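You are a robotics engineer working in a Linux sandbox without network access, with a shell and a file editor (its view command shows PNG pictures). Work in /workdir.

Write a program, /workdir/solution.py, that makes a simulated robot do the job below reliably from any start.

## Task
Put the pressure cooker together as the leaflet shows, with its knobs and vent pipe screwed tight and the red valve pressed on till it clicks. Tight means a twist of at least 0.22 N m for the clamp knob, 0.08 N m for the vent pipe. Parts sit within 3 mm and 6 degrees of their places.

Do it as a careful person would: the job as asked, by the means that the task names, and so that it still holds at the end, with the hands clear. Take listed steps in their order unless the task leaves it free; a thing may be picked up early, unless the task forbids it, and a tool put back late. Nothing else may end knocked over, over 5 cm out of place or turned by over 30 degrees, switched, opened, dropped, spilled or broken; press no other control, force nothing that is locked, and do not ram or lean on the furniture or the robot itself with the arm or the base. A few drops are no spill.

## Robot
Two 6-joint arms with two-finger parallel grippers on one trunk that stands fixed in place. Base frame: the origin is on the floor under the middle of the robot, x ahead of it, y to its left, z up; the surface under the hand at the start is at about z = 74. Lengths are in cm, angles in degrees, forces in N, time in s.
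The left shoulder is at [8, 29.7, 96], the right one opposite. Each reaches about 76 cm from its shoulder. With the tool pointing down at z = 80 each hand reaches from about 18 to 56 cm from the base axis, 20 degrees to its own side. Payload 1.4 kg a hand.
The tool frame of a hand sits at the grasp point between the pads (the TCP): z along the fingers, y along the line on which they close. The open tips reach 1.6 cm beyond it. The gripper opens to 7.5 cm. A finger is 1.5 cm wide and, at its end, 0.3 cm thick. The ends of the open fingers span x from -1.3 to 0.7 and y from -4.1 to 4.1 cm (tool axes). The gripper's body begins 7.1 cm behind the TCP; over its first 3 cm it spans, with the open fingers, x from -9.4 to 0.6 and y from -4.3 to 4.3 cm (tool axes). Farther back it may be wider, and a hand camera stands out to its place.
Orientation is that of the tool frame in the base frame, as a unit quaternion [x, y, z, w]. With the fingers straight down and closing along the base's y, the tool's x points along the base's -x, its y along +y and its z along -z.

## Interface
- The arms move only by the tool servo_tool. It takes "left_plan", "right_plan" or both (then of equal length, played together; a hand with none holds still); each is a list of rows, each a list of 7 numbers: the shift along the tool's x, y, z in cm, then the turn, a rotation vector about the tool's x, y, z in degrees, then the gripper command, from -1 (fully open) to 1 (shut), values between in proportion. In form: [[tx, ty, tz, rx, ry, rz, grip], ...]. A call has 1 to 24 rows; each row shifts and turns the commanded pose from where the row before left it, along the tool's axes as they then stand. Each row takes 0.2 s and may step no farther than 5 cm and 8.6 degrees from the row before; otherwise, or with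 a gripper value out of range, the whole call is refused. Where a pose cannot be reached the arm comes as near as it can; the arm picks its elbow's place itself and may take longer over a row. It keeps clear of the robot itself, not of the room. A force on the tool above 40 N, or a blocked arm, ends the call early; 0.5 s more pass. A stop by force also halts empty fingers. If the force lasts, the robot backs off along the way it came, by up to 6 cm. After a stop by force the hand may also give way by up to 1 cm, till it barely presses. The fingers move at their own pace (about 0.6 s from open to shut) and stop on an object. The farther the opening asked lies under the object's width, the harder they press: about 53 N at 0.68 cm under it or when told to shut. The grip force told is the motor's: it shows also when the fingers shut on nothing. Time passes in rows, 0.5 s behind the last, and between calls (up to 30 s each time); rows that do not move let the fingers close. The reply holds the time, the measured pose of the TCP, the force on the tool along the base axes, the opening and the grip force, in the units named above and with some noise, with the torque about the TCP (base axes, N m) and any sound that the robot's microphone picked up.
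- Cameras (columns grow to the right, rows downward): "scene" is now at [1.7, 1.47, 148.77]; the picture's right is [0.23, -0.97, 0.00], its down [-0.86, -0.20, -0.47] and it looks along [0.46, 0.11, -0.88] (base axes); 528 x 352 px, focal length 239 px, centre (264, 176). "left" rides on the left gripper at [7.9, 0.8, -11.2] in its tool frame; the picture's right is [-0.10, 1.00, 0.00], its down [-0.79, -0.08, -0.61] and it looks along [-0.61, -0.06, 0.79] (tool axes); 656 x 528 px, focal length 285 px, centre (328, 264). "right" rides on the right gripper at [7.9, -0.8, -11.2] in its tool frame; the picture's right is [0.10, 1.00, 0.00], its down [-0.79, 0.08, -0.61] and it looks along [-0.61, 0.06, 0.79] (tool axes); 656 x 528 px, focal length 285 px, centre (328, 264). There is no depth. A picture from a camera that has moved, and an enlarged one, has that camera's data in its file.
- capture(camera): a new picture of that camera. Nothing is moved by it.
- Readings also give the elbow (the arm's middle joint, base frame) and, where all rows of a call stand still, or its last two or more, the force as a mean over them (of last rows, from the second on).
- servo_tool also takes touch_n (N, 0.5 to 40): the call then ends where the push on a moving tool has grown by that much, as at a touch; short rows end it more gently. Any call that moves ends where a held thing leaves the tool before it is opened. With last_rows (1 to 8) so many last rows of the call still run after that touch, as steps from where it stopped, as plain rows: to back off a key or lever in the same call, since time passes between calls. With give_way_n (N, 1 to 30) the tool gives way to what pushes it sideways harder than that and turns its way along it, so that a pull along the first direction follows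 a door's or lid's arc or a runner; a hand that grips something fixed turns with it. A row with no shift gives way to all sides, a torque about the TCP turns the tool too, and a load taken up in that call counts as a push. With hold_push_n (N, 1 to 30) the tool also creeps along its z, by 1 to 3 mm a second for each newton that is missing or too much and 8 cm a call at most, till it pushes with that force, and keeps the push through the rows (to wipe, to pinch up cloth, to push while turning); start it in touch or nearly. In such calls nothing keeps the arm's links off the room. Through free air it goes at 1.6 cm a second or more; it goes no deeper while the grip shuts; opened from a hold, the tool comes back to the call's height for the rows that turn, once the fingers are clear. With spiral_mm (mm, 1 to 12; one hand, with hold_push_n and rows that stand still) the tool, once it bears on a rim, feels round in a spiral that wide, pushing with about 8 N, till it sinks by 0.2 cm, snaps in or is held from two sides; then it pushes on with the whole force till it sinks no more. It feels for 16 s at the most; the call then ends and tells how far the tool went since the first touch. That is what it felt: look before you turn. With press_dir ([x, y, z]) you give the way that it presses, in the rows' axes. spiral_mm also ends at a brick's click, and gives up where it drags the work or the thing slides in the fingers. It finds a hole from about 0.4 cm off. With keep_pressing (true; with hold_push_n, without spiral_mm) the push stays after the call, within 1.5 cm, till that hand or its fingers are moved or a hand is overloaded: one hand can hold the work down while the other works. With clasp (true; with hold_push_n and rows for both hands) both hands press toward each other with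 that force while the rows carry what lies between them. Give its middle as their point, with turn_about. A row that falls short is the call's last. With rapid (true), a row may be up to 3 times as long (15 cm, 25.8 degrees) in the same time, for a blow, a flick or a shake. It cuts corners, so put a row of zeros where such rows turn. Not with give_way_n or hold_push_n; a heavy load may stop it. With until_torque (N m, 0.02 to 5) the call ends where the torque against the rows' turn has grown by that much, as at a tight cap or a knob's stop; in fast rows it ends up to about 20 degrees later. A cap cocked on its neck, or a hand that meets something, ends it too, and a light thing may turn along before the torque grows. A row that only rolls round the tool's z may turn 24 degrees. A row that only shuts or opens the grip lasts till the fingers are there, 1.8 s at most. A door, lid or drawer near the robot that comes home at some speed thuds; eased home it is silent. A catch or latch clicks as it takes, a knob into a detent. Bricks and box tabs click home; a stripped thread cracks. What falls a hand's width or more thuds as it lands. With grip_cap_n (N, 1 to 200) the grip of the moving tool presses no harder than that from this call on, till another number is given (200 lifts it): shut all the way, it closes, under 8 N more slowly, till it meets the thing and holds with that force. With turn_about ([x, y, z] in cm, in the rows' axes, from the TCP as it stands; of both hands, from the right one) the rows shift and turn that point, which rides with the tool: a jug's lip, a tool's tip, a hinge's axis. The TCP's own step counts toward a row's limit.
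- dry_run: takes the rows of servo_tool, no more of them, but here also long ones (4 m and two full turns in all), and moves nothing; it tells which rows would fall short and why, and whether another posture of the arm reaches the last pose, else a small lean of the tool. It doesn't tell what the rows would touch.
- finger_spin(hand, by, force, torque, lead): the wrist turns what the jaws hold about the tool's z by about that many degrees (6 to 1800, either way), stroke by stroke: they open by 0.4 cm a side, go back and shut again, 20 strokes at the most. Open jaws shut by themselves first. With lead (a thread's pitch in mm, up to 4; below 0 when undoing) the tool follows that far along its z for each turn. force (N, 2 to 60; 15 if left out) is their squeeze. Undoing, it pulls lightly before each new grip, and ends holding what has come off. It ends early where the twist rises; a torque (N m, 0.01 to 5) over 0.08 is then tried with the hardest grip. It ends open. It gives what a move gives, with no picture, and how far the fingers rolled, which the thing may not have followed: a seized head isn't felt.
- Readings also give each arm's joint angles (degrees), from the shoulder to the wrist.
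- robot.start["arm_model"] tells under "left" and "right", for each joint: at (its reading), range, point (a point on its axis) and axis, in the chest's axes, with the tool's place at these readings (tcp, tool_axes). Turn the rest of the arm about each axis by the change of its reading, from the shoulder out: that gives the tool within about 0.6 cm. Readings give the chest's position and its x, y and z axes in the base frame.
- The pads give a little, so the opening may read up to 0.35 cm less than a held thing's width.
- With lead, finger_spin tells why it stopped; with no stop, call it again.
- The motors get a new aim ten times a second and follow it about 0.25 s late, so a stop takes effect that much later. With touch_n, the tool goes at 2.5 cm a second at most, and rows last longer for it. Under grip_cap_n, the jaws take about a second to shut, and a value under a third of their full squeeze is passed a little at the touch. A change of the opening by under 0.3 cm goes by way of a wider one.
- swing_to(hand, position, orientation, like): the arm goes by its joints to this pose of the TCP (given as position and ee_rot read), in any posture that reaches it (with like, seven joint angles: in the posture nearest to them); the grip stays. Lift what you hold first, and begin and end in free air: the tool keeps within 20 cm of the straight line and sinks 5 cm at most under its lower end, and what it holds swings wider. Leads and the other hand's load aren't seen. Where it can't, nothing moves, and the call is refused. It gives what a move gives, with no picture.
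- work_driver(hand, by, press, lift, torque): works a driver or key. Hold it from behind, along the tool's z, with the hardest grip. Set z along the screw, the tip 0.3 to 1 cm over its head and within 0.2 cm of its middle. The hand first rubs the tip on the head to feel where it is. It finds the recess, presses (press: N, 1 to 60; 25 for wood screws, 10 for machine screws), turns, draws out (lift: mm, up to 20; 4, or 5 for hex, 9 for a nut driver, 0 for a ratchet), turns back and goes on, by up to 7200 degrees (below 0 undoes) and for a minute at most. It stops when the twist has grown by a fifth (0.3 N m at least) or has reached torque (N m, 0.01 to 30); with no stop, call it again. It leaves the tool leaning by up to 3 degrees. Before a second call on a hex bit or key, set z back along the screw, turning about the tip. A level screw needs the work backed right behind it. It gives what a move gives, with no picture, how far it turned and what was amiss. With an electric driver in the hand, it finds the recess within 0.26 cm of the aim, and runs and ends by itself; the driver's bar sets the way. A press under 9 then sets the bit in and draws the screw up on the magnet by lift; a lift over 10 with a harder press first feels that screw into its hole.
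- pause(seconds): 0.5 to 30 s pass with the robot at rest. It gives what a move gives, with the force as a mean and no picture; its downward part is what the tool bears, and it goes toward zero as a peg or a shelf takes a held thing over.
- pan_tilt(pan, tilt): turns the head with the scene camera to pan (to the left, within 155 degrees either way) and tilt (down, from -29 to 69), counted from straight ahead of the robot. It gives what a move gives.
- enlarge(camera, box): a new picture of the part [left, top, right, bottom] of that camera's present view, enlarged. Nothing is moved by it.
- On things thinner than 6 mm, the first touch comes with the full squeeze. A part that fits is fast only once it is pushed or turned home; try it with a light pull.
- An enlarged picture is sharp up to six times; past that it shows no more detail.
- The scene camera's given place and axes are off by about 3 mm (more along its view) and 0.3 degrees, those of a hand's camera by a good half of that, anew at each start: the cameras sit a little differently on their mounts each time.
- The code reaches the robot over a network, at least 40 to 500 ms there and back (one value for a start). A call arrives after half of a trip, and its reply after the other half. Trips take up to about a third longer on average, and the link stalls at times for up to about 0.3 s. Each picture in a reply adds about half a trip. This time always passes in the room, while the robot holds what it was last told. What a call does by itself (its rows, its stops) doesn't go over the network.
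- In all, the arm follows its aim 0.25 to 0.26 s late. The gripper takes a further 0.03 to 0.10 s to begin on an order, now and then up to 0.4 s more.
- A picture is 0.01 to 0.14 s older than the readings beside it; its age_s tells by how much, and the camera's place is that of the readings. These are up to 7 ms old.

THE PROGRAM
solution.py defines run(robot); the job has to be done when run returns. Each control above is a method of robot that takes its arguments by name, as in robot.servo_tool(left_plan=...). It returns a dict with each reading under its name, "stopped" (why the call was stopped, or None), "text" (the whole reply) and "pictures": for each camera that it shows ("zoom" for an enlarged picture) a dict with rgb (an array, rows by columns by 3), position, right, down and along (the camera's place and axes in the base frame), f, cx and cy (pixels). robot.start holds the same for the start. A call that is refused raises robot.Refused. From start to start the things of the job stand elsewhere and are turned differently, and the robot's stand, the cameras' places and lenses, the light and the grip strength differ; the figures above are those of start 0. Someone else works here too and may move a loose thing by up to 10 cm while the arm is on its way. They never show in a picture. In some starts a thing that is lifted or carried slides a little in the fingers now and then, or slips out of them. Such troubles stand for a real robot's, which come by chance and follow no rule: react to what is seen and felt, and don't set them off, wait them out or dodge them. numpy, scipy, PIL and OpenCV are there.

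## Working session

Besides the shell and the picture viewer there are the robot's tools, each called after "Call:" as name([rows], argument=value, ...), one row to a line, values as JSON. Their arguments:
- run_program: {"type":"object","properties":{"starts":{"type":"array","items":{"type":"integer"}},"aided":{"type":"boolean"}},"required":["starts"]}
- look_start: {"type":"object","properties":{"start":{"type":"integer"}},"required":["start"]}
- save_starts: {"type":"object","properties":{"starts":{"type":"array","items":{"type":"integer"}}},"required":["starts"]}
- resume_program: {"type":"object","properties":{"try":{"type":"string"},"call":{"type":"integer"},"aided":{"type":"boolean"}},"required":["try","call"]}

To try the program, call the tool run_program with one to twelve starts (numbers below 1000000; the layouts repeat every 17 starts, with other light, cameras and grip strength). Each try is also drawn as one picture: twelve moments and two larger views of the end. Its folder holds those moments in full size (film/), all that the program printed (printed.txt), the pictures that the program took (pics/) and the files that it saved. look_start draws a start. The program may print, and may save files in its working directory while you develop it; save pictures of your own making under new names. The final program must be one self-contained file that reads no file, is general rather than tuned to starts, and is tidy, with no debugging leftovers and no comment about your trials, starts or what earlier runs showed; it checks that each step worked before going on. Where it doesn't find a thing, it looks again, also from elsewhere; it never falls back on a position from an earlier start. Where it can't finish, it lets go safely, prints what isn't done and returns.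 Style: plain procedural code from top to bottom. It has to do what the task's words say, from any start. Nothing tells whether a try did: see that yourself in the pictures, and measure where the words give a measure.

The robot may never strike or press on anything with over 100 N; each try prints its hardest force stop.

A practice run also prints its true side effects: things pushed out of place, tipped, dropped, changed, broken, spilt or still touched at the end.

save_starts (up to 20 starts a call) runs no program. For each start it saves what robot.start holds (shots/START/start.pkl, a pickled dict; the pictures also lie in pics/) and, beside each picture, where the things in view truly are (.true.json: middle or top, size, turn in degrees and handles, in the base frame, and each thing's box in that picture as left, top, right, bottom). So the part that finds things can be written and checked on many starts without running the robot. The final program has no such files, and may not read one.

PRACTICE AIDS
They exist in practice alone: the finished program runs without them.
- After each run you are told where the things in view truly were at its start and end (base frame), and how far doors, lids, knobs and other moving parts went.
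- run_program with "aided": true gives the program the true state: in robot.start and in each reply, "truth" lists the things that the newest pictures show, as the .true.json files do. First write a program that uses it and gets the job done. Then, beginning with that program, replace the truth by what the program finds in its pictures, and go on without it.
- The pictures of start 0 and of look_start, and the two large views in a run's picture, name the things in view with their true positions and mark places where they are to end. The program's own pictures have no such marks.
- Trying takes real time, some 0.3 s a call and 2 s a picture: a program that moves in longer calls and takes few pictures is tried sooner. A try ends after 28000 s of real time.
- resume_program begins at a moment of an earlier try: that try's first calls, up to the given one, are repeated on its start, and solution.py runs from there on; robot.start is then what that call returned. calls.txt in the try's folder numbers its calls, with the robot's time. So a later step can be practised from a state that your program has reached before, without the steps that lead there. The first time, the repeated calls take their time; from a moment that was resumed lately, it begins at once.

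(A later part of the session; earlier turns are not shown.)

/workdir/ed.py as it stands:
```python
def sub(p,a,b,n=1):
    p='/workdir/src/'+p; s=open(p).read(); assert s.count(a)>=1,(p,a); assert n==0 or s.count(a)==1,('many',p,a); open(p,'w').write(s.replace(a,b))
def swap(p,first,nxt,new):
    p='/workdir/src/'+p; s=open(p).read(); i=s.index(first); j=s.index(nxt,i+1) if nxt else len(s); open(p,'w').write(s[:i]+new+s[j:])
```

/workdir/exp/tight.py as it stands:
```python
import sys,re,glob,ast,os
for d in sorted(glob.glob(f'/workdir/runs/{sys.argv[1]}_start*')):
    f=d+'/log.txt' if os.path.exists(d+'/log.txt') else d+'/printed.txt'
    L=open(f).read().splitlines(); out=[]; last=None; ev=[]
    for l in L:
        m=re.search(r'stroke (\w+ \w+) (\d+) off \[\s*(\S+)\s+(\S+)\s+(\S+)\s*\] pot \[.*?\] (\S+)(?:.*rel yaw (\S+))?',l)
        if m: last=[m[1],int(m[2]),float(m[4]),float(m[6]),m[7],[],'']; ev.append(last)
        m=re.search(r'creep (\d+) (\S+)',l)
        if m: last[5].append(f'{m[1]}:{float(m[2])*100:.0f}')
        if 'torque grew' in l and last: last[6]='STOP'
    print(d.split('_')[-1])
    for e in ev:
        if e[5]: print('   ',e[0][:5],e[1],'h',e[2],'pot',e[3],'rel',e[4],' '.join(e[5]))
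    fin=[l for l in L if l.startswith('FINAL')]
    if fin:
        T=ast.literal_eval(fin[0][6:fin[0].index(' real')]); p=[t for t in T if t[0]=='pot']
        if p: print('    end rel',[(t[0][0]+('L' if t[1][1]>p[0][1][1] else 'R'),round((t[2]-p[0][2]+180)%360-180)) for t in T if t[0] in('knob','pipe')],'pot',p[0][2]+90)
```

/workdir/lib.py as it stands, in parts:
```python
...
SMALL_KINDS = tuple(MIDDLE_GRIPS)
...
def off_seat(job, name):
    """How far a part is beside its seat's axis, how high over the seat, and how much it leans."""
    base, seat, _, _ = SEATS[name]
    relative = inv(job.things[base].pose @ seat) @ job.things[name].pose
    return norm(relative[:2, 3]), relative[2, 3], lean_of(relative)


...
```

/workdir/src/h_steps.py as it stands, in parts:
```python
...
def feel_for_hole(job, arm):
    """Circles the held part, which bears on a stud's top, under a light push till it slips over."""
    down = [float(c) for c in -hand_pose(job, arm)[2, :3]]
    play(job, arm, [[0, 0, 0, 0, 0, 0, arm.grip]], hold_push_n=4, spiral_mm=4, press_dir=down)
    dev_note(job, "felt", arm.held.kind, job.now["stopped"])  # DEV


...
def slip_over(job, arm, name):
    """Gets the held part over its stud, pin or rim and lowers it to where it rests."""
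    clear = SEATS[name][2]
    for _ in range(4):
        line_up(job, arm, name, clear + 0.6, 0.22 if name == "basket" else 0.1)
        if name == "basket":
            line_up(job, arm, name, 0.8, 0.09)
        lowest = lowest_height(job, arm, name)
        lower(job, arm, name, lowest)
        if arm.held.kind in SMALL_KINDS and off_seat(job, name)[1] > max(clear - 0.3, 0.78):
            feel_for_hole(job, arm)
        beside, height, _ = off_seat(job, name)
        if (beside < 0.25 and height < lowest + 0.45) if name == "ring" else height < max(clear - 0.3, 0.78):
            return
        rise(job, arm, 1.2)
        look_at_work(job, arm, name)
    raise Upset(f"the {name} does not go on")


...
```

```bash
cd /workdir && grep -H "afresh\|felt\|mounted valve\|leant\|Trying again" runs/037_start*/log.txt | sed 's/runs.037_start//; s/.log.txt//' | cut -c1-190; for r in runs/037_start*; do python3 exp/tight.py $r 2>&1 | tail -8; done | cut -c1-200 | head -90
```

```text
850:[729 1218s] mounted valve True [0.03 0.08 2.1 ] True
851:[723 1210s] mounted valve True [0.05 0.01 2.16] True
853:[774 1257s] mounted valve True [0.07 0.12 3.35] True
855:[718 1211s] mounted valve True [ 0.03 -0.01  2.64] True
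856:[54 98s] Trying again: the left arm was stopped in row 9 (left hand): the held thing left the tool
856:[66 123s] Trying again: the basket is not where it was
856:[826 1464s] mounted valve True [0.05 0.12 1.9 ] True
856:[843 1502s] Trying again: the hand does not get to the weight
857:[116 162s] Trying again: the right arm was stopped in row 8 (right hand): the held thing left the tool
857:[743 1049s] felt vent stopped in row 1 (left hand): it sank and bears again, or is held from two sides; the commanded pose is now the measured one
857:[1016 1390s] mounted valve True [ 0.09 -0.04  4.28] True
857:[1035 1409s] mounted valve True [ 0.08 -0.09  3.22] True
859:[881 1488s] mounted valve True [ 0.09 -0.05  3.96] True
860:[659 1024s] mounted valve True [ 0.04 -0.02  3.46] True
860:[690 1064s] afresh weight 0.85/115 tilt 0 -> 1 margin 39 [40.91 26.18 76.67]
861:[200 257s] afresh knob 0.83/194 tilt 90 -> 90 margin 15 [32.34 36.16 76.98]
861:[769 1176s] mounted valve True [0.03 0.05 2.68] True
861:[789 1202s] Trying again: the left arm was stopped in row 8 (left hand): the held thing left the tool
862:[743 1153s] mounted valve True [0.09 0.19 0.94] True
862:[775 1198s] afresh weight 0.84/119 tilt 0 -> 1 margin 39 [41.49 28.6  76.67]
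864:[649 1105s] felt vent stopped in row 1 (left hand): it sank and bears again, or is held from two sides; the commanded pose is now the measured one
864:[805 1338s] mounted valve True [ 0.06 -0.03  3.64] True
864:[825 1368s] Trying again: the left arm was stopped in row 8 (left hand): the held thing left the tool
866:[593 928s] felt vent stopped in row 1 (right hand): it sank and bears again, or is held from two sides; the commanded pose is now the measured one
866:[738 1126s] mounted valve True [ 0.03 -0.    2.82] True
```

```bash
cd /workdir && grep -n -B22 -A25 "hand does not get to" runs/037_start856/log.txt | cut -c1-230
```

```text
455-[818 1458s] press 0.6 [-0.1 -0.3  8.4]
456-[819 1460s] call 2 [43.3  9.3 89.5] F [-0.5 -0.1  7.3] T [ 0.02 -0.01 -0.03] gap 1.68  ['heard: snap']
457-[819 1460s] press 0.9 [-0.5 -0.1  7.3]
458-[820 1461s] call 2 [43.32  9.37 89.22] F [-0.7 -0.4  8.6] T [-0.01 -0.03  0.01] gap 1.68  
459-[820 1461s] press 1.2 [-0.7 -0.4  8.6]
460-[826 1464s] look OK 2 hand [ 0.03  0.01 -0.02] [-0.17  0.01 -0.03] board:0.86/122 pot:0.78/312 lid:0.81/709 knob:0.85/81 knob:0.83/104 vent:0.84/35 valve:0.77/309(0.13) pot (47.99, 8.55, -9.0)
461-[826 1464s] mounted valve True [0.05 0.12 1.9 ] True
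462-[826 1464s] DONE valve pressed on
463-[828 1469s] travel [ 11.99  55.01 101.  ] via 0 lack 0.0
464-[829 1474s] resync left [-0.1  -0.09  0.05] [-0.22  0.03  0.35]
465-[832 1474s] SURVEY board:46.5,6.5,75.2 pot:48.0,8.5,75.2y-9 weight:28.0,15.0,74.0
466-[832 1474s] === CHECKPOINT 832
467-[832 1474s] plan weight left 0.36 0.0 lean 0.0 yaw -23 to -150 best there 0.78
468-[832 1474s] plan weight right 0.59 0.0 lean 0.0 yaw 172 to -150 best there 0.7
469-[832 1474s] set_aside weight right 0.88 from tilt 0 to [33.5  -4.46 75.2 ] tilt 0 yaw -75 tool [ -7.67   0.28 172.33] [-4.25  3.73 97.43]
470-[833 1486s] travel [28.11 14.94 81.35] via 91 lack 0.0
471-[837 1496s] look OK 2 hand [ 0.08 -0.01 -0.04] [-0.04 -0.07  0.01] board:0.86/116 weight:0.76/454 pot (47.99, 8.55, -9.0)
472-[838 1498s] call 2 [28.12 14.82 80.97] F [ 0.6 -0.5  0.6] T [-0.04 -0.01  0.03] gap 4.16  [" out of reach,ow 1 (row 1: the arm would meet the robot's body; short by 1.1 cm and 0.0 degrees)"]
473-[840 1498s] look OK 2 hand [ 0. -0. -0.] [ 0.   -0.    0.01] board:0.86/115 weight:0.77/447 pot
474-[841 1500s] call 4 [28.11 14.81 80.95] F [-0.4 -0.7  0.8] T [-0.03 -0.02 -0.02] gap 4.16  [" out of reach,ow 1 (row 1: the arm would meet the robot's body; short by 1.1 cm and 0.0 degrees)"]
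475-[842 1500s] look OK 2 hand [ 0.01 -0.   -0.02] [-0.01 -0.02 -0.01] board:0.86/93 weight:0.82/83 pot
476-[843 1502s] call 4 [28.11 14.79 80.93] F [ 0.5 -0.5  0.2] T [-0.02  0.01 -0.04] gap 4.16  [" out of reach,ow 1 (row 1: the arm would meet the robot's body; short by 1.2 cm and 0.0 degrees)"]
477:[843 1502s] Trying again: the hand does not get to the weight
478-[845 1504s] travel [ 11.99 -54.99 101.  ] via 91 lack 0.0
479-[847 1513s] resync right [-0.02  0.25  0.03] [ 0.31  0.01 -0.23]
480-[850 1513s] SURVEY board:46.5,6.5,75.2 pot:48.0,8.5,75.2y-9 weight:28.0,15.0,74.1
481-[850 1513s] === CHECKPOINT 850
482-[850 1513s] plan weight left 0.36 0.0 lean 0.0 yaw -22 to -150 best there 0.78
483-[850 1513s] plan weight right 0.2 0.0 lean 0.0 yaw -22 to -150 best there 0.7
484-[850 1513s] set_aside weight left 0.92 from tilt 0 to [33.5  21.54 75.2 ] tilt 0 yaw 0 tool [-0.7   4.84 15.01] [-0.65  4.97 14.99]
485-[851 1525s] travel [27.96 15.01 81.5 ] via 0 lack 0.0
486-[854 1528s] look OK 2 hand [-0.44  0.23 -0.05] [-0.05 -0.22 -0.23] board:0.84/141 pot:0.84/25(0.11) lid:0.81/16(0.11) knob:0.83/7(0.11) weight:0.72/424(0.43) pot (47.99, 8.44, -8.9)
487-[857 1532s] look OK 2 hand [0.01 0.01 0.03] [ 0.01 -0.15  0.35] board:0.84/109 weight:0.73/431 pot
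488-[859 1535s] look OK 2 hand [-0.07  0.01 -0.03] [-0.02  0.06  0.01] board:0.86/71 weight:0.81/100 pot
489-[861 1538s] picked weight gap 2.71
490-[863 1538s] look OK 2 hand [ 0.09 -0.    0.04] [-0.02 -0.2   0.05] board:0.84/112 weight:0.77/304(0.17) pot
491-[863 1538s] hold [-0.16 -0.04  2.45] lean 5.6
492-[863 1538s] travel [33.43 21.52 80.17] via 0 lack 0.0
493-[866 1540s] look OK 2 hand [ 0.37 -0.09 -0.07] [-0.09 -0.44  0.03] board:0.87/103 valve:0.85/5 weight:0.69/300(0.52) pot
494-[872 1550s] travel [ 11.99  55.01 101.  ] via 0 lack 0.0
495-[873 1553s] resync left [0.   0.1  0.06] [0.37 0.05 0.13]
496-[876 1553s] SURVEY board:46.5,6.5,75.2 pot:48.0,8.4,75.2y-9 weight:33.6,21.6,75.2
497-[876 1553s] === CHECKPOINT 876
498-[876 1553s] plan weight left 0.9 0.78 lean 30.0 yaw -22 to -22 best there 0.78
499-[877 1557s] travel [33.12 21.78 82.63] via 0 lack 0.0
500-[880 1561s] look OK 2 hand [ 0.17 -0.06  0.03] [ 0.02  0.16 -0.07] board:0.82/162 pot:0.84/52 weight:0.79/334 pot (47.97, 8.52, -9.0)
501-[883 1564s] look OK 2 hand [ 0.07 -0.02  0.06] [-0.05 -0.09  0.09] board:0.79/163 weight:0.81/332 pot
502-[885 1568s] look OK 2 hand [ 0.02 -0.    0.02] [ 0.01  0.07 -0.04] board:0.82/142 weight:0.83/83 pot
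```

```bash
cd /workdir && ls runs/037_start857 | head -20; cat exp/tight.py | head -30; python3 exp/tight.py 037 | cut -c1-220 | head -60; grep -n "DONE" runs/037_start857/log.txt | cut -c1-100
```

```text
calls.txt
cp_104.pkl
cp_1041.pkl
cp_123.pkl
cp_174.pkl
cp_210.pkl
cp_25.pkl
cp_272.pkl
cp_322.pkl
cp_368.pkl
cp_450.pkl
cp_57.pkl
cp_578.pkl
cp_628.pkl
cp_650.pkl
cp_676.pkl
cp_760.pkl
cp_796.pkl
cp_845.pkl
cp_85.pkl
import sys,re,glob,ast,os
for d in sorted(glob.glob(f'/workdir/runs/{sys.argv[1]}_start*')):
    f=d+'/log.txt' if os.path.exists(d+'/log.txt') else d+'/printed.txt'
    L=open(f).read().splitlines(); out=[]; last=None; ev=[]
    for l in L:
        m=re.search(r'stroke (\w+ \w+) (\d+) off \[\s*(\S+)\s+(\S+)\s+(\S+)\s*\] pot \[.*?\] (\S+)(?:.*rel yaw (\S+))?',l)
        if m: last=[m[1],int(m[2]),float(m[4]),float(m[6]),m[7],[],'']; ev.append(last)
        m=re.search(r'creep (\d+) (\S+)',l)
        if m: last[5].append(f'{m[1]}:{float(m[2])*100:.0f}')
        if 'torque grew' in l and last: last[6]='STOP'
    print(d.split('_')[-1])
    for e in ev:
        if e[5]: print('   ',e[0][:5],e[1],'h',e[2],'pot',e[3],'rel',e[4],' '.join(e[5]))
    fin=[l for l in L if l.startswith('FINAL')]
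    if fin:
        T=ast.literal_eval(fin[0][6:fin[0].index(' real')]); p=[t for t in T if t[0]=='pot']
        if p: print('    end rel',[(t[0][0]+('L' if t[1][1]>p[0][1][1] else 'R'),round((t[2]-p[0][2]+180)%360-180)) for t in T if t[0] in('knob','pipe')],'pot',p[0][2]+90)
start850
    right 2233 h 0.14 pot -1.9 rel None 3:24 6:29 9:37 12:37
    left  2162 h 0.09 pot -5.6 rel None 3:13 9:39 12:47
    right 2243 h 0.05 pot -8.3 rel None 3:22 6:41 9:44
    left  2170 h -0.02 pot -10.1 rel None 3:28 6:42
    vent  1085 h 0.25 pot -12.2 rel None 3:30 6:38
start851
    right 2222 h 0.08 pot -2.9 rel None 3:19 9:27 12:27 15:33 18:39 21:40
    left  2157 h 0.11 pot -7.9 rel None 3:13 9:20 12:36 15:44
    right 2239 h -0.01 pot -10.9 rel None 3:39 6:47
    left  2168 h 0.04 pot -13.1 rel None 3:22 6:50
    vent  1075 h 0.15 pot -15.4 rel None 3:13 6:13 9:16 12:25 15:37
start853
    right 2227 h 0.01 pot -0.3 rel None 3:16 9:23 12:35 15:39
    left  2239 h -0.02 pot -4.0 rel None 3:15 9:21 12:20 15:22 18:37 21:34 24:30 27:43
    right 2238 h 0.02 pot -7.9 rel None 3:26 6:38 9:52
    left  2263 h -0.04 pot -12.6 rel None 3:36 6:41
    vent  1085 h 0.12 pot -15.7 rel None 3:12 6:31 9:26
start855
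    right 2228 h 0.03 pot 3.6 rel None 3:11 9:16 15:26 18:30 21:36 24:36
    left  2142 h 0.03 pot 1.0 rel None 3:8 9:14 15:23 18:19 24:43
    right 2249 h 0.04 pot -0.7 rel None 3:39 6:30 9:45
    left  2162 h -0.06 pot -4.6 rel None 3:19 9:39 12:47
    vent  1108 h 0.14 pot -7.7 rel None 3:10 9:14 12:41
start856
    right 2256 h 0.24 pot 1.1 rel None 3:22 6:26 9:28 12:27 15:33 18:36 21:42
    left  2196 h 0.34 pot -2.2 rel None 3:18 9:22 12:40 15:42
    right 2275 h 0.12 pot -5.2 rel None 3:31 6:45
    left  2206 h 0.12 pot -7.2 rel None 3:20 6:45
    vent  1090 h 0.21 pot -8.9 rel None 3:14 6:13 9:26 12:34
start857
    right 2218 h -0.06 pot -2.5 rel None 3:18 9:26 12:25 15:27 18:31 21:34 24:41 27:37
    left  2164 h -0.06 pot -7.2 rel None 3:20 6:24 9:22 12:14 18:40 21:49
    right 2241 h -0.04 pot -8.5 rel None 3:32 6:43
    left  2182 h -0.03 pot -10.7 rel None 3:35 6:29 9:19 15:44
    vent  1159 h 0.09 pot -22.2 rel None 3:12 6:15 9:16 12:15 15:41
start859
    right 2242 h 0.08 pot -3.6 rel None 3:17 9:35 12:-13 18:24 21:39
    left  2154 h 0.06 pot -5.2 rel None 3:11 9:19 15:19 21:12 27:18 33:23 36:22 39:25 42:23 45:29 48:30 51:51
    right 2260 h 0.0 pot -8.4 rel None 3:23 6:36 9:50
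    left  2201 h 0.0 pot -12.0 rel None 3:41 6:39
    vent  1142 h 0.18 pot -15.4 rel None 3:9 9:25 12:21 15:29 18:46
start860
    right 2225 h 0.14 pot -1.6 rel None 3:22 6:27 9:30 12:34 15:32 18:44
    left  2182 h 0.0 pot -5.4 rel None 3:12 9:21 12:25 15:40 18:39
    right 2239 h 0.04 pot -9.3 rel None 3:24 6:46
    left  2196 h -0.05 pot -11.4 rel None 3:24 6:45
    vent  1080 h 0.19 pot -13.3 rel None 3:14 6:17 9:14 12:33
start861
    right 2223 h 0.14 pot 1.0 rel None 3:11 9:22 12:27 15:27 18:37 21:38
    left  2194 h 0.09 pot -2.3 rel None 3:14 9:16 15:19 21:17 27:26 30:28 33:27 36:26 39:22 42:31 45:32 48:43
    right 2241 h 0.03 pot -5.6 rel None 3:34 6:46
    left  2238 h -0.0 pot -7.6 rel None 3:36 6:46
    vent  1088 h 0.22 pot -10.2 rel None 3:37
start862
    right 2231 h 0.16 pot -9.0 rel None 3:20 6:23 9:25 12:36 15:38
    left  2190 h 0.16 pot -13.8 rel None 3:19 9:44
    right 2243 h 0.08 pot -14.6 rel None 3:35 6:49
    left  2195 h 0.05 pot -17.0 rel None 3:33 6:49
    vent  1082 h 0.2 pot -18.0 rel None 3:7 9:10 15:31 18:46
106:[167 213s] DONE basket put in
130:[203 253s] DONE ring laid in
161:[265 313s] DONE lid put on
187:[316 365s] DONE left knob put on
210:[361 410s] DONE right knob put on
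237:[444 572s] DONE left knob run down
293:[572 811s] DONE right knob tightened
321:[622 906s] DONE left knob tightened
334:[644 936s] DONE right knob tried again
350:[670 971s] DONE left knob tried again
428:[838 1150s] DONE vent pipe put on
473:[957 1340s] DONE vent pipe tightened
515:[1035 1409s] DONE valve pressed on
544:[1106 1473s] DONE weight put on
```

```bash
cd /workdir && cat src/g_screw.py
```

```text
# ---------------------------------------------------------------- screwing

# The twist (N m) at which a fast stroke ends, the same for the weak grip on the thin pipe, and
# the reading, which includes the wrist's own friction, at which a part is tight.
SNUG_TWIST, PIPE_TWIST = 0.25, 0.12
TIGHT_TWIST = dict(knob=0.35, vent=0.26)
MOST_TURNS = dict(knob=12, vent=7)


def off_seat(job, name):
    """How far a part is beside its seat's axis, how high over the seat, and how much it leans."""
    base, seat, _, _ = SEATS[name]
    relative = inv(job.things[base].pose @ seat) @ job.things[name].pose
    return norm(relative[:2, 3]), relative[2, 3], lean_of(relative)


def best_stroke(job, arm, thing):
    """The longest clockwise stroke that the arm has room for: its worth, lean, first and last spin."""
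    table = ease_table(job, arm, thing, pose(thing.pose[:3, 3]), 0.5, rise=2.0)
    strokes = [(-999, 0, 0, 0)]
    for j, lean in enumerate(LEANS):
        free = np.flatnonzero(table[:, j] > 0.02)
        for run in np.split(free, np.flatnonzero(np.diff(free) > 1) + 1):
            if len(run) > 2:
                middle, half = SPINS[run].mean(), min(np.ptp(SPINS[run]), 180) / 2
                strokes.append((2 * half - 2 * lean, lean, middle + half, middle - half))
    return max(strokes)


def look_on_stud(job, arm, thing):
    """Sees a mounted part and the pot; one that is twice missed there, and not screwed on, is off."""
    pot = job.things["pot"]
    for doubt, close_up in ((0.25, None), (0.8, around(thing, 1.5))):
        thing.doubt, pot.doubt = 0.5 * doubt, doubt
        if look(job, arm, [thing, pot], close_up):
            return
    if borne_out([pot]) and thing.wound < 360 * 1.5:
        if thing in job.doubted:
            thing.on = None
        job.doubted.append(thing)
    raise Upset(f"the {thing.kind} is not to be seen in its place")


def come_over(job, thing):
    """Brings the open fingers of the handier arm down round a mounted part; gives arm and stroke."""
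    _, lean, first, last, side = max((*best_stroke(job, arm, thing), arm.side) for arm in job.arms.values())
    if first == last:
        raise Unfinished(f"neither hand can get at the {thing.kind}")
    arm, grip = job.arms[side], grip_on(thing, (first + last) / 2, lean)
    dev_note(job, "come_over", thing.kind, side, lean, first, last)  # DEV
    for other in job.arms.values():
        if other is not arm:
            park(job, other)
    set_gap(job, arm, opening_for(thing, 0.5))
    travel(job, arm, raised(arm, pose(thing.pose[:3, 3]) @ grip, thing.pose[2, 3] + thing.grip_height + 4.5))
    for height in (3, 0):
        look_on_stud(job, arm, thing)
        if settle(job, arm, pose(thing.pose[:3, 3] + height * UP) @ grip, 0.15, touch_n=10):
            raise Upset(f"the fingers met something by the {thing.kind}")
    return arm, lean, first, last


def take_hold(job, arm, thing, spin, lean):
    """Swings the open fingers round a mounted part to a spin, looks, and shuts them on it."""
    was = spin_of(hand_pose(job, arm))
    spins = np.linspace(was, spin, int(abs(spin - was) / 8) + 2)
    move(job, arm, [pose(thing.pose[:3, 3]) @ grip_on(thing, s, lean) for s in spins])
    look_on_stud(job, arm, thing)
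    learn_droop(job, arm)
    settle(job, arm, pose(thing.pose[:3, 3]) @ grip_on(thing, spin, lean), within=0.2)
    set_gap(job, arm, 0)
    if not holds(job, arm, thing):
        raise Upset(f"the fingers missed the {thing.kind}")


def turn(job, arm, about, angle, shift, **options):
    """Turns the hand about an upright axis, shifting it on the way."""
    start = hand_pose(job, arm)
    parts = np.linspace(0, 1, int(abs(angle) / 8) + 2)[1:]
    return move(job, arm, [shifted(turned(start, t * angle * UP, about), t * shift) for t in parts], **options)


def creep_tight(job, arm, thing, most):
    """Turns on by small steps, feeling the twist after each; tells whether the part came tight."""
    start, axis, wanted = hand_pose(job, arm), thing.pose[:3, 3], TIGHT_TWIST[thing.kind]
    angle, twist, hard_steps = 0, 0.0, 0
    while angle < most and hard_steps < 2:
        angle += 6 if angle and twist < wanted - 0.15 else 3
        move(job, arm, [turned(start, -angle * UP, axis)], dwell=3)
        twist = reading(job, arm, "wrist_torque")[2]
        dev_note(job, "creep", angle, twist)  # DEV
        hard_steps += int(twist >= wanted) + int(twist >= wanted + 0.07)
    return hard_steps > 1


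def screw(job, name, grip, turns, tighten=False):
    """Turns a part clockwise stroke by stroke till it has been wound by `turns` or comes snug.

    With `tighten` it goes on from there; tells whether the part came tight, or else snug.
    """
    thing = job.things[name]
    use_grip(thing, grip)
    arm, lean, first, last = come_over(job, thing)
    home, done = thing.pose[:3, 3].copy(), False
    while not done and thing.wound < 360 * turns:
        take_hold(job, arm, thing, first, lean)
        dev_screw(job, name)  # DEV
        start = spin_of(hand_pose(job, arm))
        if tighten and thing.snug and off_seat(job, name)[1] < 0.35:
            done = thing.snug = creep_tight(job, arm, thing, min(first - last, 75))
        else:
            back = (home - thing.pose[:3, 3]) * [1, 1, 0]
            thing.snug = bool(turn(job, arm, thing.pose[:3, 3], last - first, back - 0.1 * UP,
                                   until_torque=PIPE_TWIST if grip is PIPE_GRIP else SNUG_TWIST))
            done = thing.snug and not tighten
            if not thing.snug:
                put(job, job.things["pot"], shifted(job.things["pot"].pose, back))
        thing.wound += start - spin_of(hand_pose(job, arm))
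        set_gap(job, arm, opening_for(thing, 0.5))
    rise(job, arm, 4.5)
    learn_droop(job, arm)
    return done
```

```bash
cd /workdir && grep -l crack runs/*/log.txt; sed -n 351,473p runs/037_start857/log.txt | grep -v " look OK\|travel\|resync" | cut -c1-200
```

```text
[676 978s] SURVEY board:59.9,-6.9,75.2 pot:51.3,3.8,75.3y-18 vent pipe:48.7,33.1,75.1 valve:43.2,35.4,75.2 weight:40.9,-17.8,74.0
[676 978s] === CHECKPOINT 676
[676 978s] plan vent pipe left 0.67 0.11 lean 35.0 yaw -45 to -33 best there 0.11
[692 996s] picked vent gap 2.21
[694 996s] hold [-0.06  0.49  1.74] lean 35.6
[698 1001s] line_up vent pipe 1.7000000000000002 miss [-0.14 -0.51  1.09] [ 0.33 -0.65 -0.  ]
[705 1005s] line_up vent pipe 1.7000000000000002 miss [ 0.17 -0.15 -0.23] [ 0.37 -0.07  0.  ]
[712 1010s] line_up vent pipe 1.7000000000000002 miss [0.16 0.02 0.02] [ 0.37 -0.23  0.  ]
[719 1014s] line_up vent pipe 1.7000000000000002 miss [ 0.2  -0.06 -0.04] [-0.15 -0.12 -0.  ]
[726 1019s] line_up vent pipe 1.7000000000000002 miss [ 0.35 -0.05  0.08] [ 0.07 -0.85 -0.  ]
[733 1023s] line_up vent pipe 1.7000000000000002 miss [ 0.18  0.02 -0.06] [ 0.46 -0.04  0.  ]
[741 1031s] call 4 [55.45  2.66 90.19] F [-2.1  1.  -1.4] T [-0.02 -0.03 -0.06] gap 2.21 stopped in row 4 (left hand): the force on the tool changed by as much as w 
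[742 1032s] call 3 [55.66  2.45 90.21] F [ 1.8 -1.4  2.6] T [0.01 0.04 0.01] gap 2.21 stopped in row 3 (left hand): the force on the tool changed by as much as w 
[742 1032s] lowered vent pipe [0.61 1.21 1.71] [ 1.8 -1.4  2.6]
[743 1049s] call 1 [56.49  2.83 89.03] F [-0.8  0.3  1.5] T [0.03 0.03 0.02] gap 2.21 stopped in row 1 (left hand): it sank and bears again, or is held from two  ['the left tool went since the first t
[743 1049s] felt vent stopped in row 1 (left hand): it sank and bears again, or is held from two sides; the commanded pose is now the measured one
[748 1051s] look FAIL 12 hand [ 0.   -0.07 -0.03] [-0.01 -0.09 -0.12] board:0.83/365 pot:0.82/166 lid:0.73/905 knob:0.81/31 knob:0.81/148 vent:0.28/231(1.03) pot (51.22, 3.79, -18.4)
[748 1051s] mounted vent pipe False [0.   0.33 0.  ] True
[756 1066s] cand [ 71.68 -30.75] vent 1 0.47/49 tilt 85 margin 0
[757 1066s] cand [ 62.68 -30.75] vent 0 0.45/52 tilt 95 margin -1
[758 1066s] cand [ 62.68 -47.15] vent -2 0.42/54 tilt 97 margin -2
[759 1066s] cand [ 71.68 -47.15] vent -5 0.34/49 tilt 85 margin -4
[760 1066s] cand [69.88  3.05] vent 25 0.87/59 tilt 13 margin 5
[760 1066s] SURVEY board:59.9,-6.9,75.2 pot:51.2,3.8,75.3y-18 vent pipe:56.6,2.6,87.9/13 valve:43.2,35.7,75.3 weight:40.9,-17.8,74.0
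[760 1066s] === CHECKPOINT 760
[760 1066s] plan vent pipe left 0.25 0.03 lean 45.0 yaw -30 to -18 best there 0.11
[760 1066s] plan vent pipe right 0.0 0.0 lean 0.0 yaw -8 to 162 best there 0.13
[760 1066s] set_aside vent left 0.56 from tilt 13 to [46.88 25.05 75.2 ] tilt 0 yaw -165 tool [-13.17 -31.07 -27.33] [ -2.95 -44.93  -7.11]
[780 1098s] picked vent gap 2.27
[782 1098s] hold [ 0.69 -0.29  1.58] lean 42.7
[796 1114s] SURVEY board:59.9,-6.9,75.2 pot:51.1,3.7,75.3y-18 vent pipe:47.2,25.2,75.2 valve:43.2,35.7,75.3 weight:40.9,-17.8,74.0
[796 1114s] === CHECKPOINT 796
[796 1114s] plan vent pipe left 0.88 0.11 lean 35.0 yaw -7 to -33 best there 0.11
[796 1114s] plan vent pipe right 0.0 0.0 lean 0.0 yaw 15 to 162 best there 0.13
[812 1132s] picked vent gap 2.24
[814 1132s] hold [ 0.66 -0.29  1.73] lean 35.4
[818 1136s] line_up vent pipe 1.7000000000000002 miss [-0.21  0.41  0.73] [ 0.96 -0.19  0.  ]
[825 1141s] line_up vent pipe 1.7000000000000002 miss [ 0.33 -0.12 -0.05] [ 0.2  -0.49 -0.  ]
[832 1145s] line_up vent pipe 1.7000000000000002 miss [ 0.1   0.04 -0.26] [0.2  0.27 0.  ]
[833 1148s] lowered vent pipe [0.04 0.21 0.18] [1.  0.1 2.1]
[838 1150s] mounted vent pipe True [0.14 0.22 1.17] True
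[838 1150s] DONE vent pipe put on
[845 1160s] SURVEY board:59.9,-6.9,75.2 pot:51.2,3.8,75.3y-18 valve:43.2,35.3,75.3 weight:40.9,-17.8,74.0
[845 1160s] === CHECKPOINT 845
[845 1160s] come_over vent left 45.0 22.5 -82.5
[863 1182s] stroke vent pipe 0 off [0.05 0.36 0.34] pot [51.04  3.55] -18.5
[870 1194s] stroke vent pipe 104 off [0.05 0.35 0.31] pot [51.04  3.58] -18.6
[876 1207s] stroke vent pipe 208 off [0.07 0.34 0.31] pot [51.05  3.56] -18.6
[883 1218s] stroke vent pipe 313 off [0.08 0.32 0.33] pot [51.09  3.59] -19.2
[889 1230s] stroke vent pipe 417 off [0.09 0.3  0.43] pot [51.13  3.61] -19.2
[895 1242s] stroke vent pipe 521 off [0.09 0.28 0.29] pot [51.14  3.6 ] -19.2
[901 1253s] stroke vent pipe 625 off [0.1  0.24 0.33] pot [51.17  3.62] -19.5
[908 1265s] stroke vent pipe 729 off [0.11 0.22 0.19] pot [51.2   3.63] -19.5
[914 1277s] stroke vent pipe 833 off [0.11 0.2  0.07] pot [51.2   3.63] -19.7
[920 1289s] stroke vent pipe 937 off [0.12 0.17 0.35] pot [51.49  3.75] -21.9
[926 1300s] stroke vent pipe 1041 off [0.13 0.15 0.4 ] pot [51.52  3.79] -22.2
[932 1312s] stroke vent pipe 1144 off [0.14 0.12 0.43] pot [51.51  3.78] -22.2
[933 1314s] call 14 [55.27  2.23 90.69] F [-1.8  3.5 -2.5] T [-0.15 -0.26 -0.07] gap 0.56 stopped in row 3 (left hand): the torque grew by the amount asked; the comm 
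[935 1316s] come_over vent left 30.0 -7.5 -52.5
[950 1331s] stroke vent pipe 1159 off [0.12 0.09 0.64] pot [51.6   3.75] -22.2
[951 1332s] creep 3 0.12
[952 1333s] creep 6 0.15
[953 1335s] creep 9 0.16
[954 1336s] creep 12 0.15
[955 1338s] creep 15 0.41
[957 1340s] DONE vent pipe tightened
```

```bash
cd /workdir && for s in 864 866; do grep -B12 -A4 "felt vent" runs/037_start$s/log.txt | grep -v "look OK" | cut -c1-200; done; echo; grep -h "lowered" runs/03[357]_start*/log.txt | python3 -c "
import sys,re,collections
d=collections.defaultdict(list)
for l in sys.stdin:
    m=re.search(r'lowered (.*?) \[\s*(\S+)\s+(\S+)\s+(\S+?)\s*\]',l); d[m[1].split()[-1]].append((float(m[2]),float(m[3])))
for k,v in d.items(): print(k,len(v),sorted(v)[-7:])
"
```

```text
[632 1075s] line_up vent pipe 1.7000000000000002 miss [-0.47  0.36  1.12] [2.4  2.23 0.01]
[636 1078s] line_up vent pipe 1.7000000000000002 miss [-0.25  0.15  0.06] [0.85 1.04 0.  ]
[640 1081s] line_up vent pipe 1.7000000000000002 miss [-0.1   0.07  0.02] [0.24 0.15 0.  ]
[646 1085s] line_up vent pipe 1.7000000000000002 miss [ 0.08 -0.01  0.22] [ 0.03 -0.4  -0.  ]
[647 1089s] call 4 [55.68  2.72 90.5 ] F [-2.  1. -1.] T [ 0.   -0.03 -0.02] gap 2.29 stopped in row 4 (left hand): the force on the tool changed by as much as w 
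[648 1090s] call 3 [55.64  2.67 90.5 ] F [-2.  -0.2 -0.9] T [-0.01  0.01  0.  ] gap 2.29 stopped in row 3 (left hand): the force on the tool changed by as much as w 
[648 1090s] lowered vent pipe [0.32 1.24 1.33] [-2.  -0.2 -0.9]
[649 1105s] call 1 [55.29  3.14 89.65] F [ 0.2 -1.   3.7] T [0.08 0.06 0.01] gap 2.29 stopped in row 1 (left hand): it sank and bears again, or is held from two  ['the left tool went since the first t
[649 1105s] felt vent stopped in row 1 (left hand): it sank and bears again, or is held from two sides; the commanded pose is now the measured one
[654 1107s] mounted vent pipe True [0.14 0.43 1.17] True
[654 1107s] DONE vent pipe put on
[656 1112s] travel [ 12.  55. 101.] via 0 lack 0.0
[578 909s] hold [-0.38 -0.05  1.66] lean 39.4
[578 909s] travel [54.09  0.92 91.67] via 97 lack 0.0
[582 914s] line_up vent pipe 1.7000000000000002 miss [ 0.11 -0.11  1.04] [-1.15  0.24 -0.  ]
[586 916s] line_up vent pipe 1.7000000000000002 miss [-0.07  0.1  -0.  ] [-0.12  0.13 -0.  ]
[590 919s] line_up vent pipe 1.7000000000000002 miss [-0.08  0.08 -0.1 ] [-0.15  0.2  -0.  ]
[591 922s] call 4 [53.91  0.97 89.94] F [1.  0.  3.9] T [-0.05  0.05  0.  ] gap 2.21 stopped in row 4 (right hand): the force on the tool changed by as much as  
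[592 923s] call 3 [53.79  0.92 89.87] F [-1.1 -0.3  1.2] T [ 0.    0.04 -0.01] gap 2.21 stopped in row 3 (right hand): the force on the tool changed by as much as  
[592 923s] lowered vent pipe [0.27 1.   0.94] [-1.1 -0.3  1.2]
[593 928s] call 1 [53.72  0.84 89.3 ] F [2.6 1.2 4.5] T [-0.12  0.21  0.02] gap 2.21 stopped in row 1 (right hand): it sank and bears again, or is held from two ['the right tool went since the first t
[593 928s] felt vent stopped in row 1 (right hand): it sank and bears again, or is held from two sides; the commanded pose is now the measured one
[598 930s] mounted vent pipe True [0.15 0.42 0.73] True
[598 930s] DONE vent pipe put on
[600 934s] travel [ 12. -55. 101.] via 0 lack 0.0

basket 50 [(0.17, -0.06), (0.17, -0.04), (0.18, -0.06), (0.19, -0.02), (0.2, -0.11), (0.2, -0.04), (0.22, 0.29)]
ring 37 [(0.15, 0.72), (0.15, 0.76), (0.17, 0.53), (0.17, 0.53), (0.22, 0.72), (0.23, 0.45), (0.28, 0.7)]
lid 38 [(0.14, 0.04), (0.14, 0.05), (0.14, 0.13), (0.15, -0.07), (0.15, 0.03), (0.17, 0.02), (0.24, -0.01)]
knob 71 [(0.12, 0.97), (0.13, 0.67), (0.14, 0.65), (0.14, 0.94), (0.17, 0.74), (0.17, 0.8), (0.2, 0.62)]
pipe 56 [(0.27, 1.19), (0.29, 1.19), (0.31, 1.11), (0.32, 1.24), (0.36, 1.1), (0.38, 1.17), (0.61, 1.21)]
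valve 35 [(0.07, 0.64), (0.08, 0.61), (0.08, 0.68), (0.09, 0.46), (0.09, 0.59), (0.09, 0.63), (0.12, 0.59)]
weight 33 [(0.12, 0.24), (0.13, -0.03), (0.14, -0.0), (0.16, -0.14), (0.16, -0.05), (0.18, -0.11), (0.19, -0.01)]
```

```bash
cd /workdir && python3 - <<'E'
from ed import *
sub('h_steps.py','''        if arm.held.kind in SMALL_KINDS and off_seat(job, name)[1] > max(clear - 0.3, 0.78):
            feel_for_hole(job, arm)
        beside, height, _ = off_seat(job, name)
        if (beside < 0.25 and height < lowest + 0.45) if name == "ring" else height < max(clear - 0.3, 0.78):
            return
''','''        most_beside, most_height = (0.25, lowest + 0.45) if name == "ring" else (0.65, max(clear - 0.3, 0.78))
        beside, height, _ = off_seat(job, name)
        if arm.held.kind in SMALL_KINDS and beside < 0.42 and height > most_height:
            feel_for_hole(job, arm)
            beside, height, _ = off_seat(job, name)
        if beside < most_beside and height < most_height:
            return
''')
E
cat src/e_search.py
```

```text
# ---------------------------------------------------------------- finding the things

PARTS = {"pot": "pot", "basket": "basket", "ring": "ring", "lid": "lid", "left knob": "knob",
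         "right knob": "knob", "vent pipe": "vent", "valve": "valve", "weight": "weight"}
NOWHERE = pose()
# The circle that gives a large thing away (radius, height over its foot).
CIRCLES = dict(pot=(9.07, 9.84), basket=(7.1, 4.8), ring=(8.6, 0.8), lid=(8.84, 1.1))
# The tilts at which a small thing can come to rest, and the height of its colour's middle.
RESTING_TILTS = dict(knob=(0, 180, 50, 90), vent=(0, 90), valve=(0, 180, 90), weight=(0, 180, 90))
COLOUR_HEIGHTS = dict(knob=1.6, vent=1.1, valve=0.9, weight=2.1)
# Handles (x, y, z, radius) that are not to be taken for small parts.
BLACK_PARTS = dict(pot=[(0, s * 10.6, HANDLE_Z, 3.3) for s in SIDES], lid=[(0, 0, 4.3, 2.3)], basket=[(0, 0, 6.8, 1.8)])
SURE_SCORE = 0.72
MAP_SCALE = 5


def level_grid(low, high, z):
    x, y = np.meshgrid(*(np.arange(a, b, 1 / MAP_SCALE) for a, b in zip(low, high)), indexing="ij")
    return np.dstack([x, y, 0 * x + z])


def table_grid(job, z):
    """Points at height z over the board and the table round it."""
    middle = job.things["board"].pose[:2, 3]
    return level_grid(middle - BOARD_HALF - [TABLE_MARGIN + 1, 4], middle + BOARD_HALF + [2, 24], z)


def from_above(views, grid):
    """The colours in which the views show the grid's points, and which of them they show."""
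    colours, shown = np.ones(grid.shape, np.float32), np.zeros(grid.shape[:2], bool)
    for view in views:
        seen = in_sight(view, grid)
        colours[seen] = sample(view.smooth, project(view, grid))[seen]
        shown |= seen
    return colours, shown


def peaks(response, grid, count, apart):
    """The highest points of a map, some way apart, as (height, place)."""
    response, found = response.copy(), []
    for _ in range(count):
        at = np.unravel_index(response.argmax(), response.shape)
        found.append((response[at], grid[at]))
        response[np.linalg.norm(grid - grid[at], axis=2) < apart] = -1
    return found


def find_board(view):
    grid = level_grid((15, -80), (105, 80), BOARD_Z)
    colours, shown = from_above([view], grid)
    teal = cv2.morphologyEx(np.uint8(shown & (tinted("board", colours) > 0.5)), cv2.MORPH_OPEN, np.ones((7, 7)))
    count, labels, stats, _ = cv2.connectedComponentsWithStats(teal)
    if count < 2:
        return None
    largest = 1 + stats[1:, cv2.CC_STAT_AREA].argmax()
    middle, size, angle = cv2.minAreaRect(np.float32(grid[labels == largest][:, :2]))
    if np.abs(np.sort(size) - 2 * BOARD_HALF).max() > 4:
        return None
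    return Thing("board", level_pose([*middle, BOARD_Z], wrap(angle, 90)))


def true_up(views, things):
    """Corrects the scene camera's place by the known sizes and heights of the things."""
    ways = [freedom([thing], [0.7, 0.7, 0.01], [0.01, 0.01, 1]) for thing in things]
    fit_edges(views, things, [freedom(views, [0.3, 0.3, 0.5], [0.3] * 3, views[0].pose), *ways], FULL_BLUR[2:])


def edge_field(colours):
    """For each pixel a complex number: an edge's strength (under 1) at twice its normal's angle."""
    slope = cv2.Sobel(np.log(colours), -1, 0, 1) + 1j * cv2.Sobel(np.log(colours), -1, 1, 0)
    field = (slope ** 2).sum(2)
    return field / (np.abs(field) + 0.5)


def circle_places(job, views, radius, z, count=3):
    """Where level circles of that radius at height z show best."""
    grid = table_grid(job, z)
    colours, shown = from_above(views, grid)
    field = edge_field(colours) * cv2.erode(np.uint8(shown), np.ones((3, 3)))
    offsets = level_grid((-radius - 1,) * 2, (radius + 1,) * 2, 0) @ [1, 1j, 0]
    ring = np.exp(-((np.abs(offsets) - radius) / 0.25) ** 2) * (offsets / (np.abs(offsets) + 1e-9)) ** 2
    response = sum(cv2.filter2D(np.float32(part(field)), -1, np.float32(part(ring)), borderType=cv2.BORDER_CONSTANT)
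                   for part in (np.real, np.imag))
    return [place for _, place in peaks(response, grid, count, 2)]


def put(job, thing, where):
    """Takes note of a thing's new pose, and of those of the things mounted on it."""
    change = where @ inv(thing.pose)
    for rider in riders(job, thing):
        rider.pose = change @ rider.pose


def evidence(group):
    return sum((t.score - 0.45) * t.seen for t in group)


def best_of(job, views, thing, guesses, spreads, blur=FULL_BLUR):
    """Fits a thing from each guess and leaves it at the best; gives the evidence for that."""
    group = riders(job, thing)
    others = [t for t in job.things.values() if t not in group]
    fits = []
    for guess in guesses:
        put(job, thing, guess)
        fit_edges(views, group, [freedom(group, *spreads, about=middle_of(thing))], blur, others)
        fits.append((evidence(group), thing.pose, [(t.score, t.seen) for t in group]))
    merit, where, scores = max(fits, key=lambda fit: fit[0])
    if len(guesses) > 9: DEV.rival = merit - max([f[0] for f in fits if angle_between(f[1][:3, 2], where[:3, 2]) > 30] + [0])  # DEV
    put(job, thing, where)
    for member, (score, seen) in zip(group, scores):
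        member.score, member.seen = score, seen
    return merit


def brassiness(view, lid, side):
    stud = apply(lid.pose, [[(side * PIN_X, 0, z) for z in (2.7, 2.9, 3.1, 3.3)]])
    return np.log(sample(view.smooth, project(view, stud))).mean((0, 1)) @ TINTS["vent"][0]


def find_large(job, views, closer, thing):
    """Seeks a large thing by its rim, then its turn by its lugs; tells whether it was found."""
    radius, height = CIRCLES[thing.kind]
    was, loose, lugged = thing.pose, thing.kind != "pot", thing.kind in ("pot", "lid")
    spreads = ([0.4, 0.4, 0.01 + 0.2 * loose], [0.01 + 2 * loose] * 2 + [3])
    levels = [(BOARD_Z, SLAT_Z)[:1 + (thing.kind == "ring")]]
    if thing.lifted:
        levels.append([BOARD_Z + SEATS[thing.kind][1][2, 3]])
    for group in levels:
        guesses = [level_pose([*place[:2], level], heading(was[:3, 0]))
                   for level in group for place in circle_places(job, views, radius, level + height)]
        best_of(job, views, thing, guesses, spreads, FULL_BLUR[2:])
        close = [closer(around(thing, 1 + 2 * lugged))]
        if lugged:
            best_of(job, close, thing, [turned(thing.pose, a * UP) for a in range(-90, 90, 6)], spreads, (7, 4, 2.5))
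        best_of(job, close, thing, [thing.pose], spreads, FULL_BLUR[3:])
        if thing.kind == "lid" and brassiness(close[0], thing, -1) > brassiness(close[0], thing, 1):
            put(job, thing, thing.pose @ level_pose((0, 0, 0), 180))
        if borne_out(riders(job, thing)):
            return True
    put(job, thing, was)
    return False


def over_board(job, point, inset=0.0):
    return np.all(np.abs(apply(inv(job.things["board"].pose), point)[..., :2]) < BOARD_HALF - inset, axis=-1)


def come_to_rest(job, thing, way):
    """Slides a thing along a line of sight, from above, till it lies on what is under it."""
    thing.pose = shifted(thing.pose, way * (95 - thing.pose[2, 3]) / way[2])
    beside = [t for t in job.things.values() if t.kind in SMALL_KINDS]
    for _ in range(40):
        below = [] if over_board(job, middle_of(thing)) else [job.things["board"]]
        thing.pose = shifted(thing.pose, way * min(thing_room(job, thing, thing.pose, beside + below), 3))


def slid_onto_edges(view, field, thing, reach):
    """The thing's pose, shifted across the view by up to `reach` cm to where its edges show best."""
    points, ways = visible_edges(view, thing, [thing])
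    pixels = project(view, points)
    along = unit(project(view, points + 0.01 * ways) - pixels) @ [1j, 1]
    scale = view.f / apply(inv(view.pose), middle_of(thing))[2]
    steps = np.linspace(-reach, reach, 41) * scale
    shifts = np.dstack(np.meshgrid(steps, steps)).reshape(-1, 1, 2)
    column, row = np.moveaxis(np.clip(pixels + shifts, 0, view.size - 1).astype(int), -1, 0)
    best = shifts[np.argmin((field[row, column] @ np.conj(along ** 2)).real), 0]
    return shifted(thing.pose, view.pose[:3, :2] @ best / scale)


def make_out(job, view, thing, place):
    """Finds the resting pose that best suits a small thing which the view shows at a place."""
    coloured, field = COLOUR_HEIGHTS[thing.kind] * UP, edge_field(view.smooth)
    thing.pose = pose(place - coloured)
    come_to_rest(job, thing, unit(place - view.pose[:3, 3]))
    upright, guesses = thing.pose, []
    for tilt in RESTING_TILTS[thing.kind]:
        for angle in range(0, 360, 20 if tilt % 180 else 360):
            thing.pose = turned(upright, tilt * toward(angle), apply(upright, coloured))
            guesses.append(slid_onto_edges(view, field, thing, 1.3))
    best_of(job, [view], thing, guesses, ([0.3, 0.3, 0.05], [10] * 3), FULL_BLUR[3:])
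    thing.rival = DEV.rival  # DEV
    come_to_rest(job, thing, unit(middle_of(thing) - view.pose[:3, 3]))
    return best_of(job, [view], thing, [thing.pose], ([0.3, 0.3, 0.05], [5] * 3), FULL_BLUR[4:])


def off_sight(eye, places, point):
    """How far the lines of sight to the places pass from a point."""
    return np.linalg.norm(np.cross(unit(places - eye), point - eye), axis=-1)


def small_places(job, views):
    """Places that have the size and colour of a small part, likeliest first, with those kinds."""
    grid = table_grid(job, BOARD_Z + 0.8)
    colours, shown = from_above(views, grid)
    eye, plain = views[0].pose[:3, 3], np.ones(grid.shape[:2])
    for thing in job.things.values():
        if thing.kind != "board":
            back = inv(thing.pose)
            near = np.linalg.norm(grid - thing.pose[:3, 3], axis=2) < 2.5 * thing.shape.size
            hides = covered(thing.shape, apply(back, grid[near]), apply(back, eye))
            plain[near] *= np.where(hides, 0.4 * (thing.kind in BLACK_PARTS), 1)
        for *point, radius in BLACK_PARTS.get(thing.kind, ()):
            plain *= off_sight(eye, grid, apply(thing.pose, point)) > radius
    plain = cv2.erode(plain * shown, np.ones((3, 3)))
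    teal, red = tinted("board", colours), tinted("valve", colours)
    brass = tinted("vent", colours) * (1 - red)
    shade = colours[..., 1] / np.median(colours[..., 1][shown & (teal > 0.5)])
    black = np.clip((0.95 - shade) / 0.5, 0, 1) * (1 - teal * (shade > 0.4)) * (1 - red) * (1 - brass)
    places = []
    for kinds, mask, radius in ((["valve"], red, 0.6), (["vent"], brass, 0.8), (["knob", "weight"], black, 1.1)):
        spot, field = (cv2.GaussianBlur(mask * plain, (0, 0), r * MAP_SCALE) for r in (radius, 2 * radius))
        places += [(height, place, kinds) for height, place in peaks(spot - field, grid, 6, 2.5) if height > 0.08]
    return [place[1:] for place in sorted(places, key=lambda place: -place[0])]


def find_small(job, views, closer):
    """Seeks the small parts that are missing."""
    parts = [t for t in job.things.values() if t.kind in SMALL_KINDS]
    for place, kinds in small_places(job, views):
        missing = {t.kind: t for t in parts if not t.found and t.kind in kinds}
        if not missing or any(off_sight(views[0].pose[:3, 3], place, middle_of(t)) < 1.5 for t in parts):
            continue
        view = closer(np.array([place - 4, place + 4]))
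        trials = [Thing(kind, pose()) for kind in kinds]
        merits = [make_out(job, view, trial, place) for trial in trials]
        best = trials[np.argmax(merits)]
        dev_found(job, view, place, trials, merits)  # DEV
        if best.kind in missing and best.score > SURE_SCORE and max(merits) > 10:
            missing[best.kind].pose, missing[best.kind].found = best.pose, True


def seek(job, views, closer):
    """Seeks all that is missing in the views; `closer` gives an enlarged view of some points."""
    for thing in job.things.values():
        if not thing.found and thing.kind in CIRCLES:
            thing.found = find_large(job, views, closer, thing)
    if not all(t.found for t in job.things.values() if t.kind in SMALL_KINDS):
        find_small(job, views, closer)


def still_there(job, views, thing):
    """Whether the views show a thing about where it is thought to be."""
    was, small = thing.pose, thing.kind in SMALL_KINDS
    best_of(job, views, thing, [was], ([0.3, 0.3, 0.03], [1 + 4 * small] * 2 + [3]), FULL_BLUR[2:])
    there = borne_out(riders(job, thing)) and (thing.score > SURE_SCORE or not small)
    change = twist_between(was, thing.pose)
    if not there or (norm(change[:3]) < 0.5 and (small or abs(change[5]) < 0.03)):
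        put(job, thing, was)
    return there


def viewpoints(arm):
    """Poses from which a hand's camera overlooks the table."""
    return [tool_pose([x, y * arm.sign, 102], yaw * arm.sign, lean)
            for x, y, yaw, lean in ((42, 22, -30, 25), (40, 42, 15, 15), (50, 14, -50, 25), (34, 8, -30, 5))]


def survey(job, needed):
    """Checks all loose things from above, and seeks the needed ones from the hands if that fails."""
    for arm in job.arms.values():
        park(job, arm)
    middle = job.things["board"].pose[:3, 3]
    views = [scene_view(job, middle + np.array([(x, centre + y, z) for x, z in ((-22, 0), (17, 4)) for y in (-20, 20)]))
             for centre in (-29, 10, 49)]
    for thing in job.things.values():
        if thing.on is None and thing.kind != "board":
            thing.found = thing.found and still_there(job, views, thing)
            if not thing.found and thing.kind in SMALL_KINDS:
                thing.pose = NOWHERE
    seek(job, views, lambda points: scene_view(job, points))
    for arm in job.arms.values():
        for viewpoint in viewpoints(arm):
            if not all(thing.found for thing in needed):
                travel(job, arm, viewpoint)
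                look(job, arm, [])
                own = hand_views(job, arm)
                seek(job, own, lambda points: enlarged(job, arm.side, own[0], points))
        park(job, arm)
    dev_survey(job, views)  # DEV
    return views


def get_bearings(job):
    """Finds the board and the parts, and sets the cameras and the arms right by them."""
    for arm in job.arms.values():
        park(job, arm)
    for pan, tilt in ((0, 56), (20, 50), (-20, 50), (0, 42)):
        job.now = job.robot.pan_tilt(pan=pan, tilt=tilt)
        job.scene = make_view(job.robot.capture(camera="scene")["pictures"]["scene"])
        dev_count(job); dev_count(job)  # DEV
        hide_arms(job, job.scene)
        board = find_board(job.scene)
        if board:
            break
    else:
        raise Unfinished("the board is not to be seen")
    board.found = True
    job.things = {"board": board, **{name: Thing(kind, NOWHERE) for name, kind in PARTS.items()}}
    views = survey(job, [])
    true_up([job.scene, *views], [t for t in job.things.values() if t.found])
    for arm in job.arms.values():
        for viewpoint in viewpoints(arm):
            travel(job, arm, viewpoint)
            if look(job, arm, []):
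                break
        park(job, arm)
```

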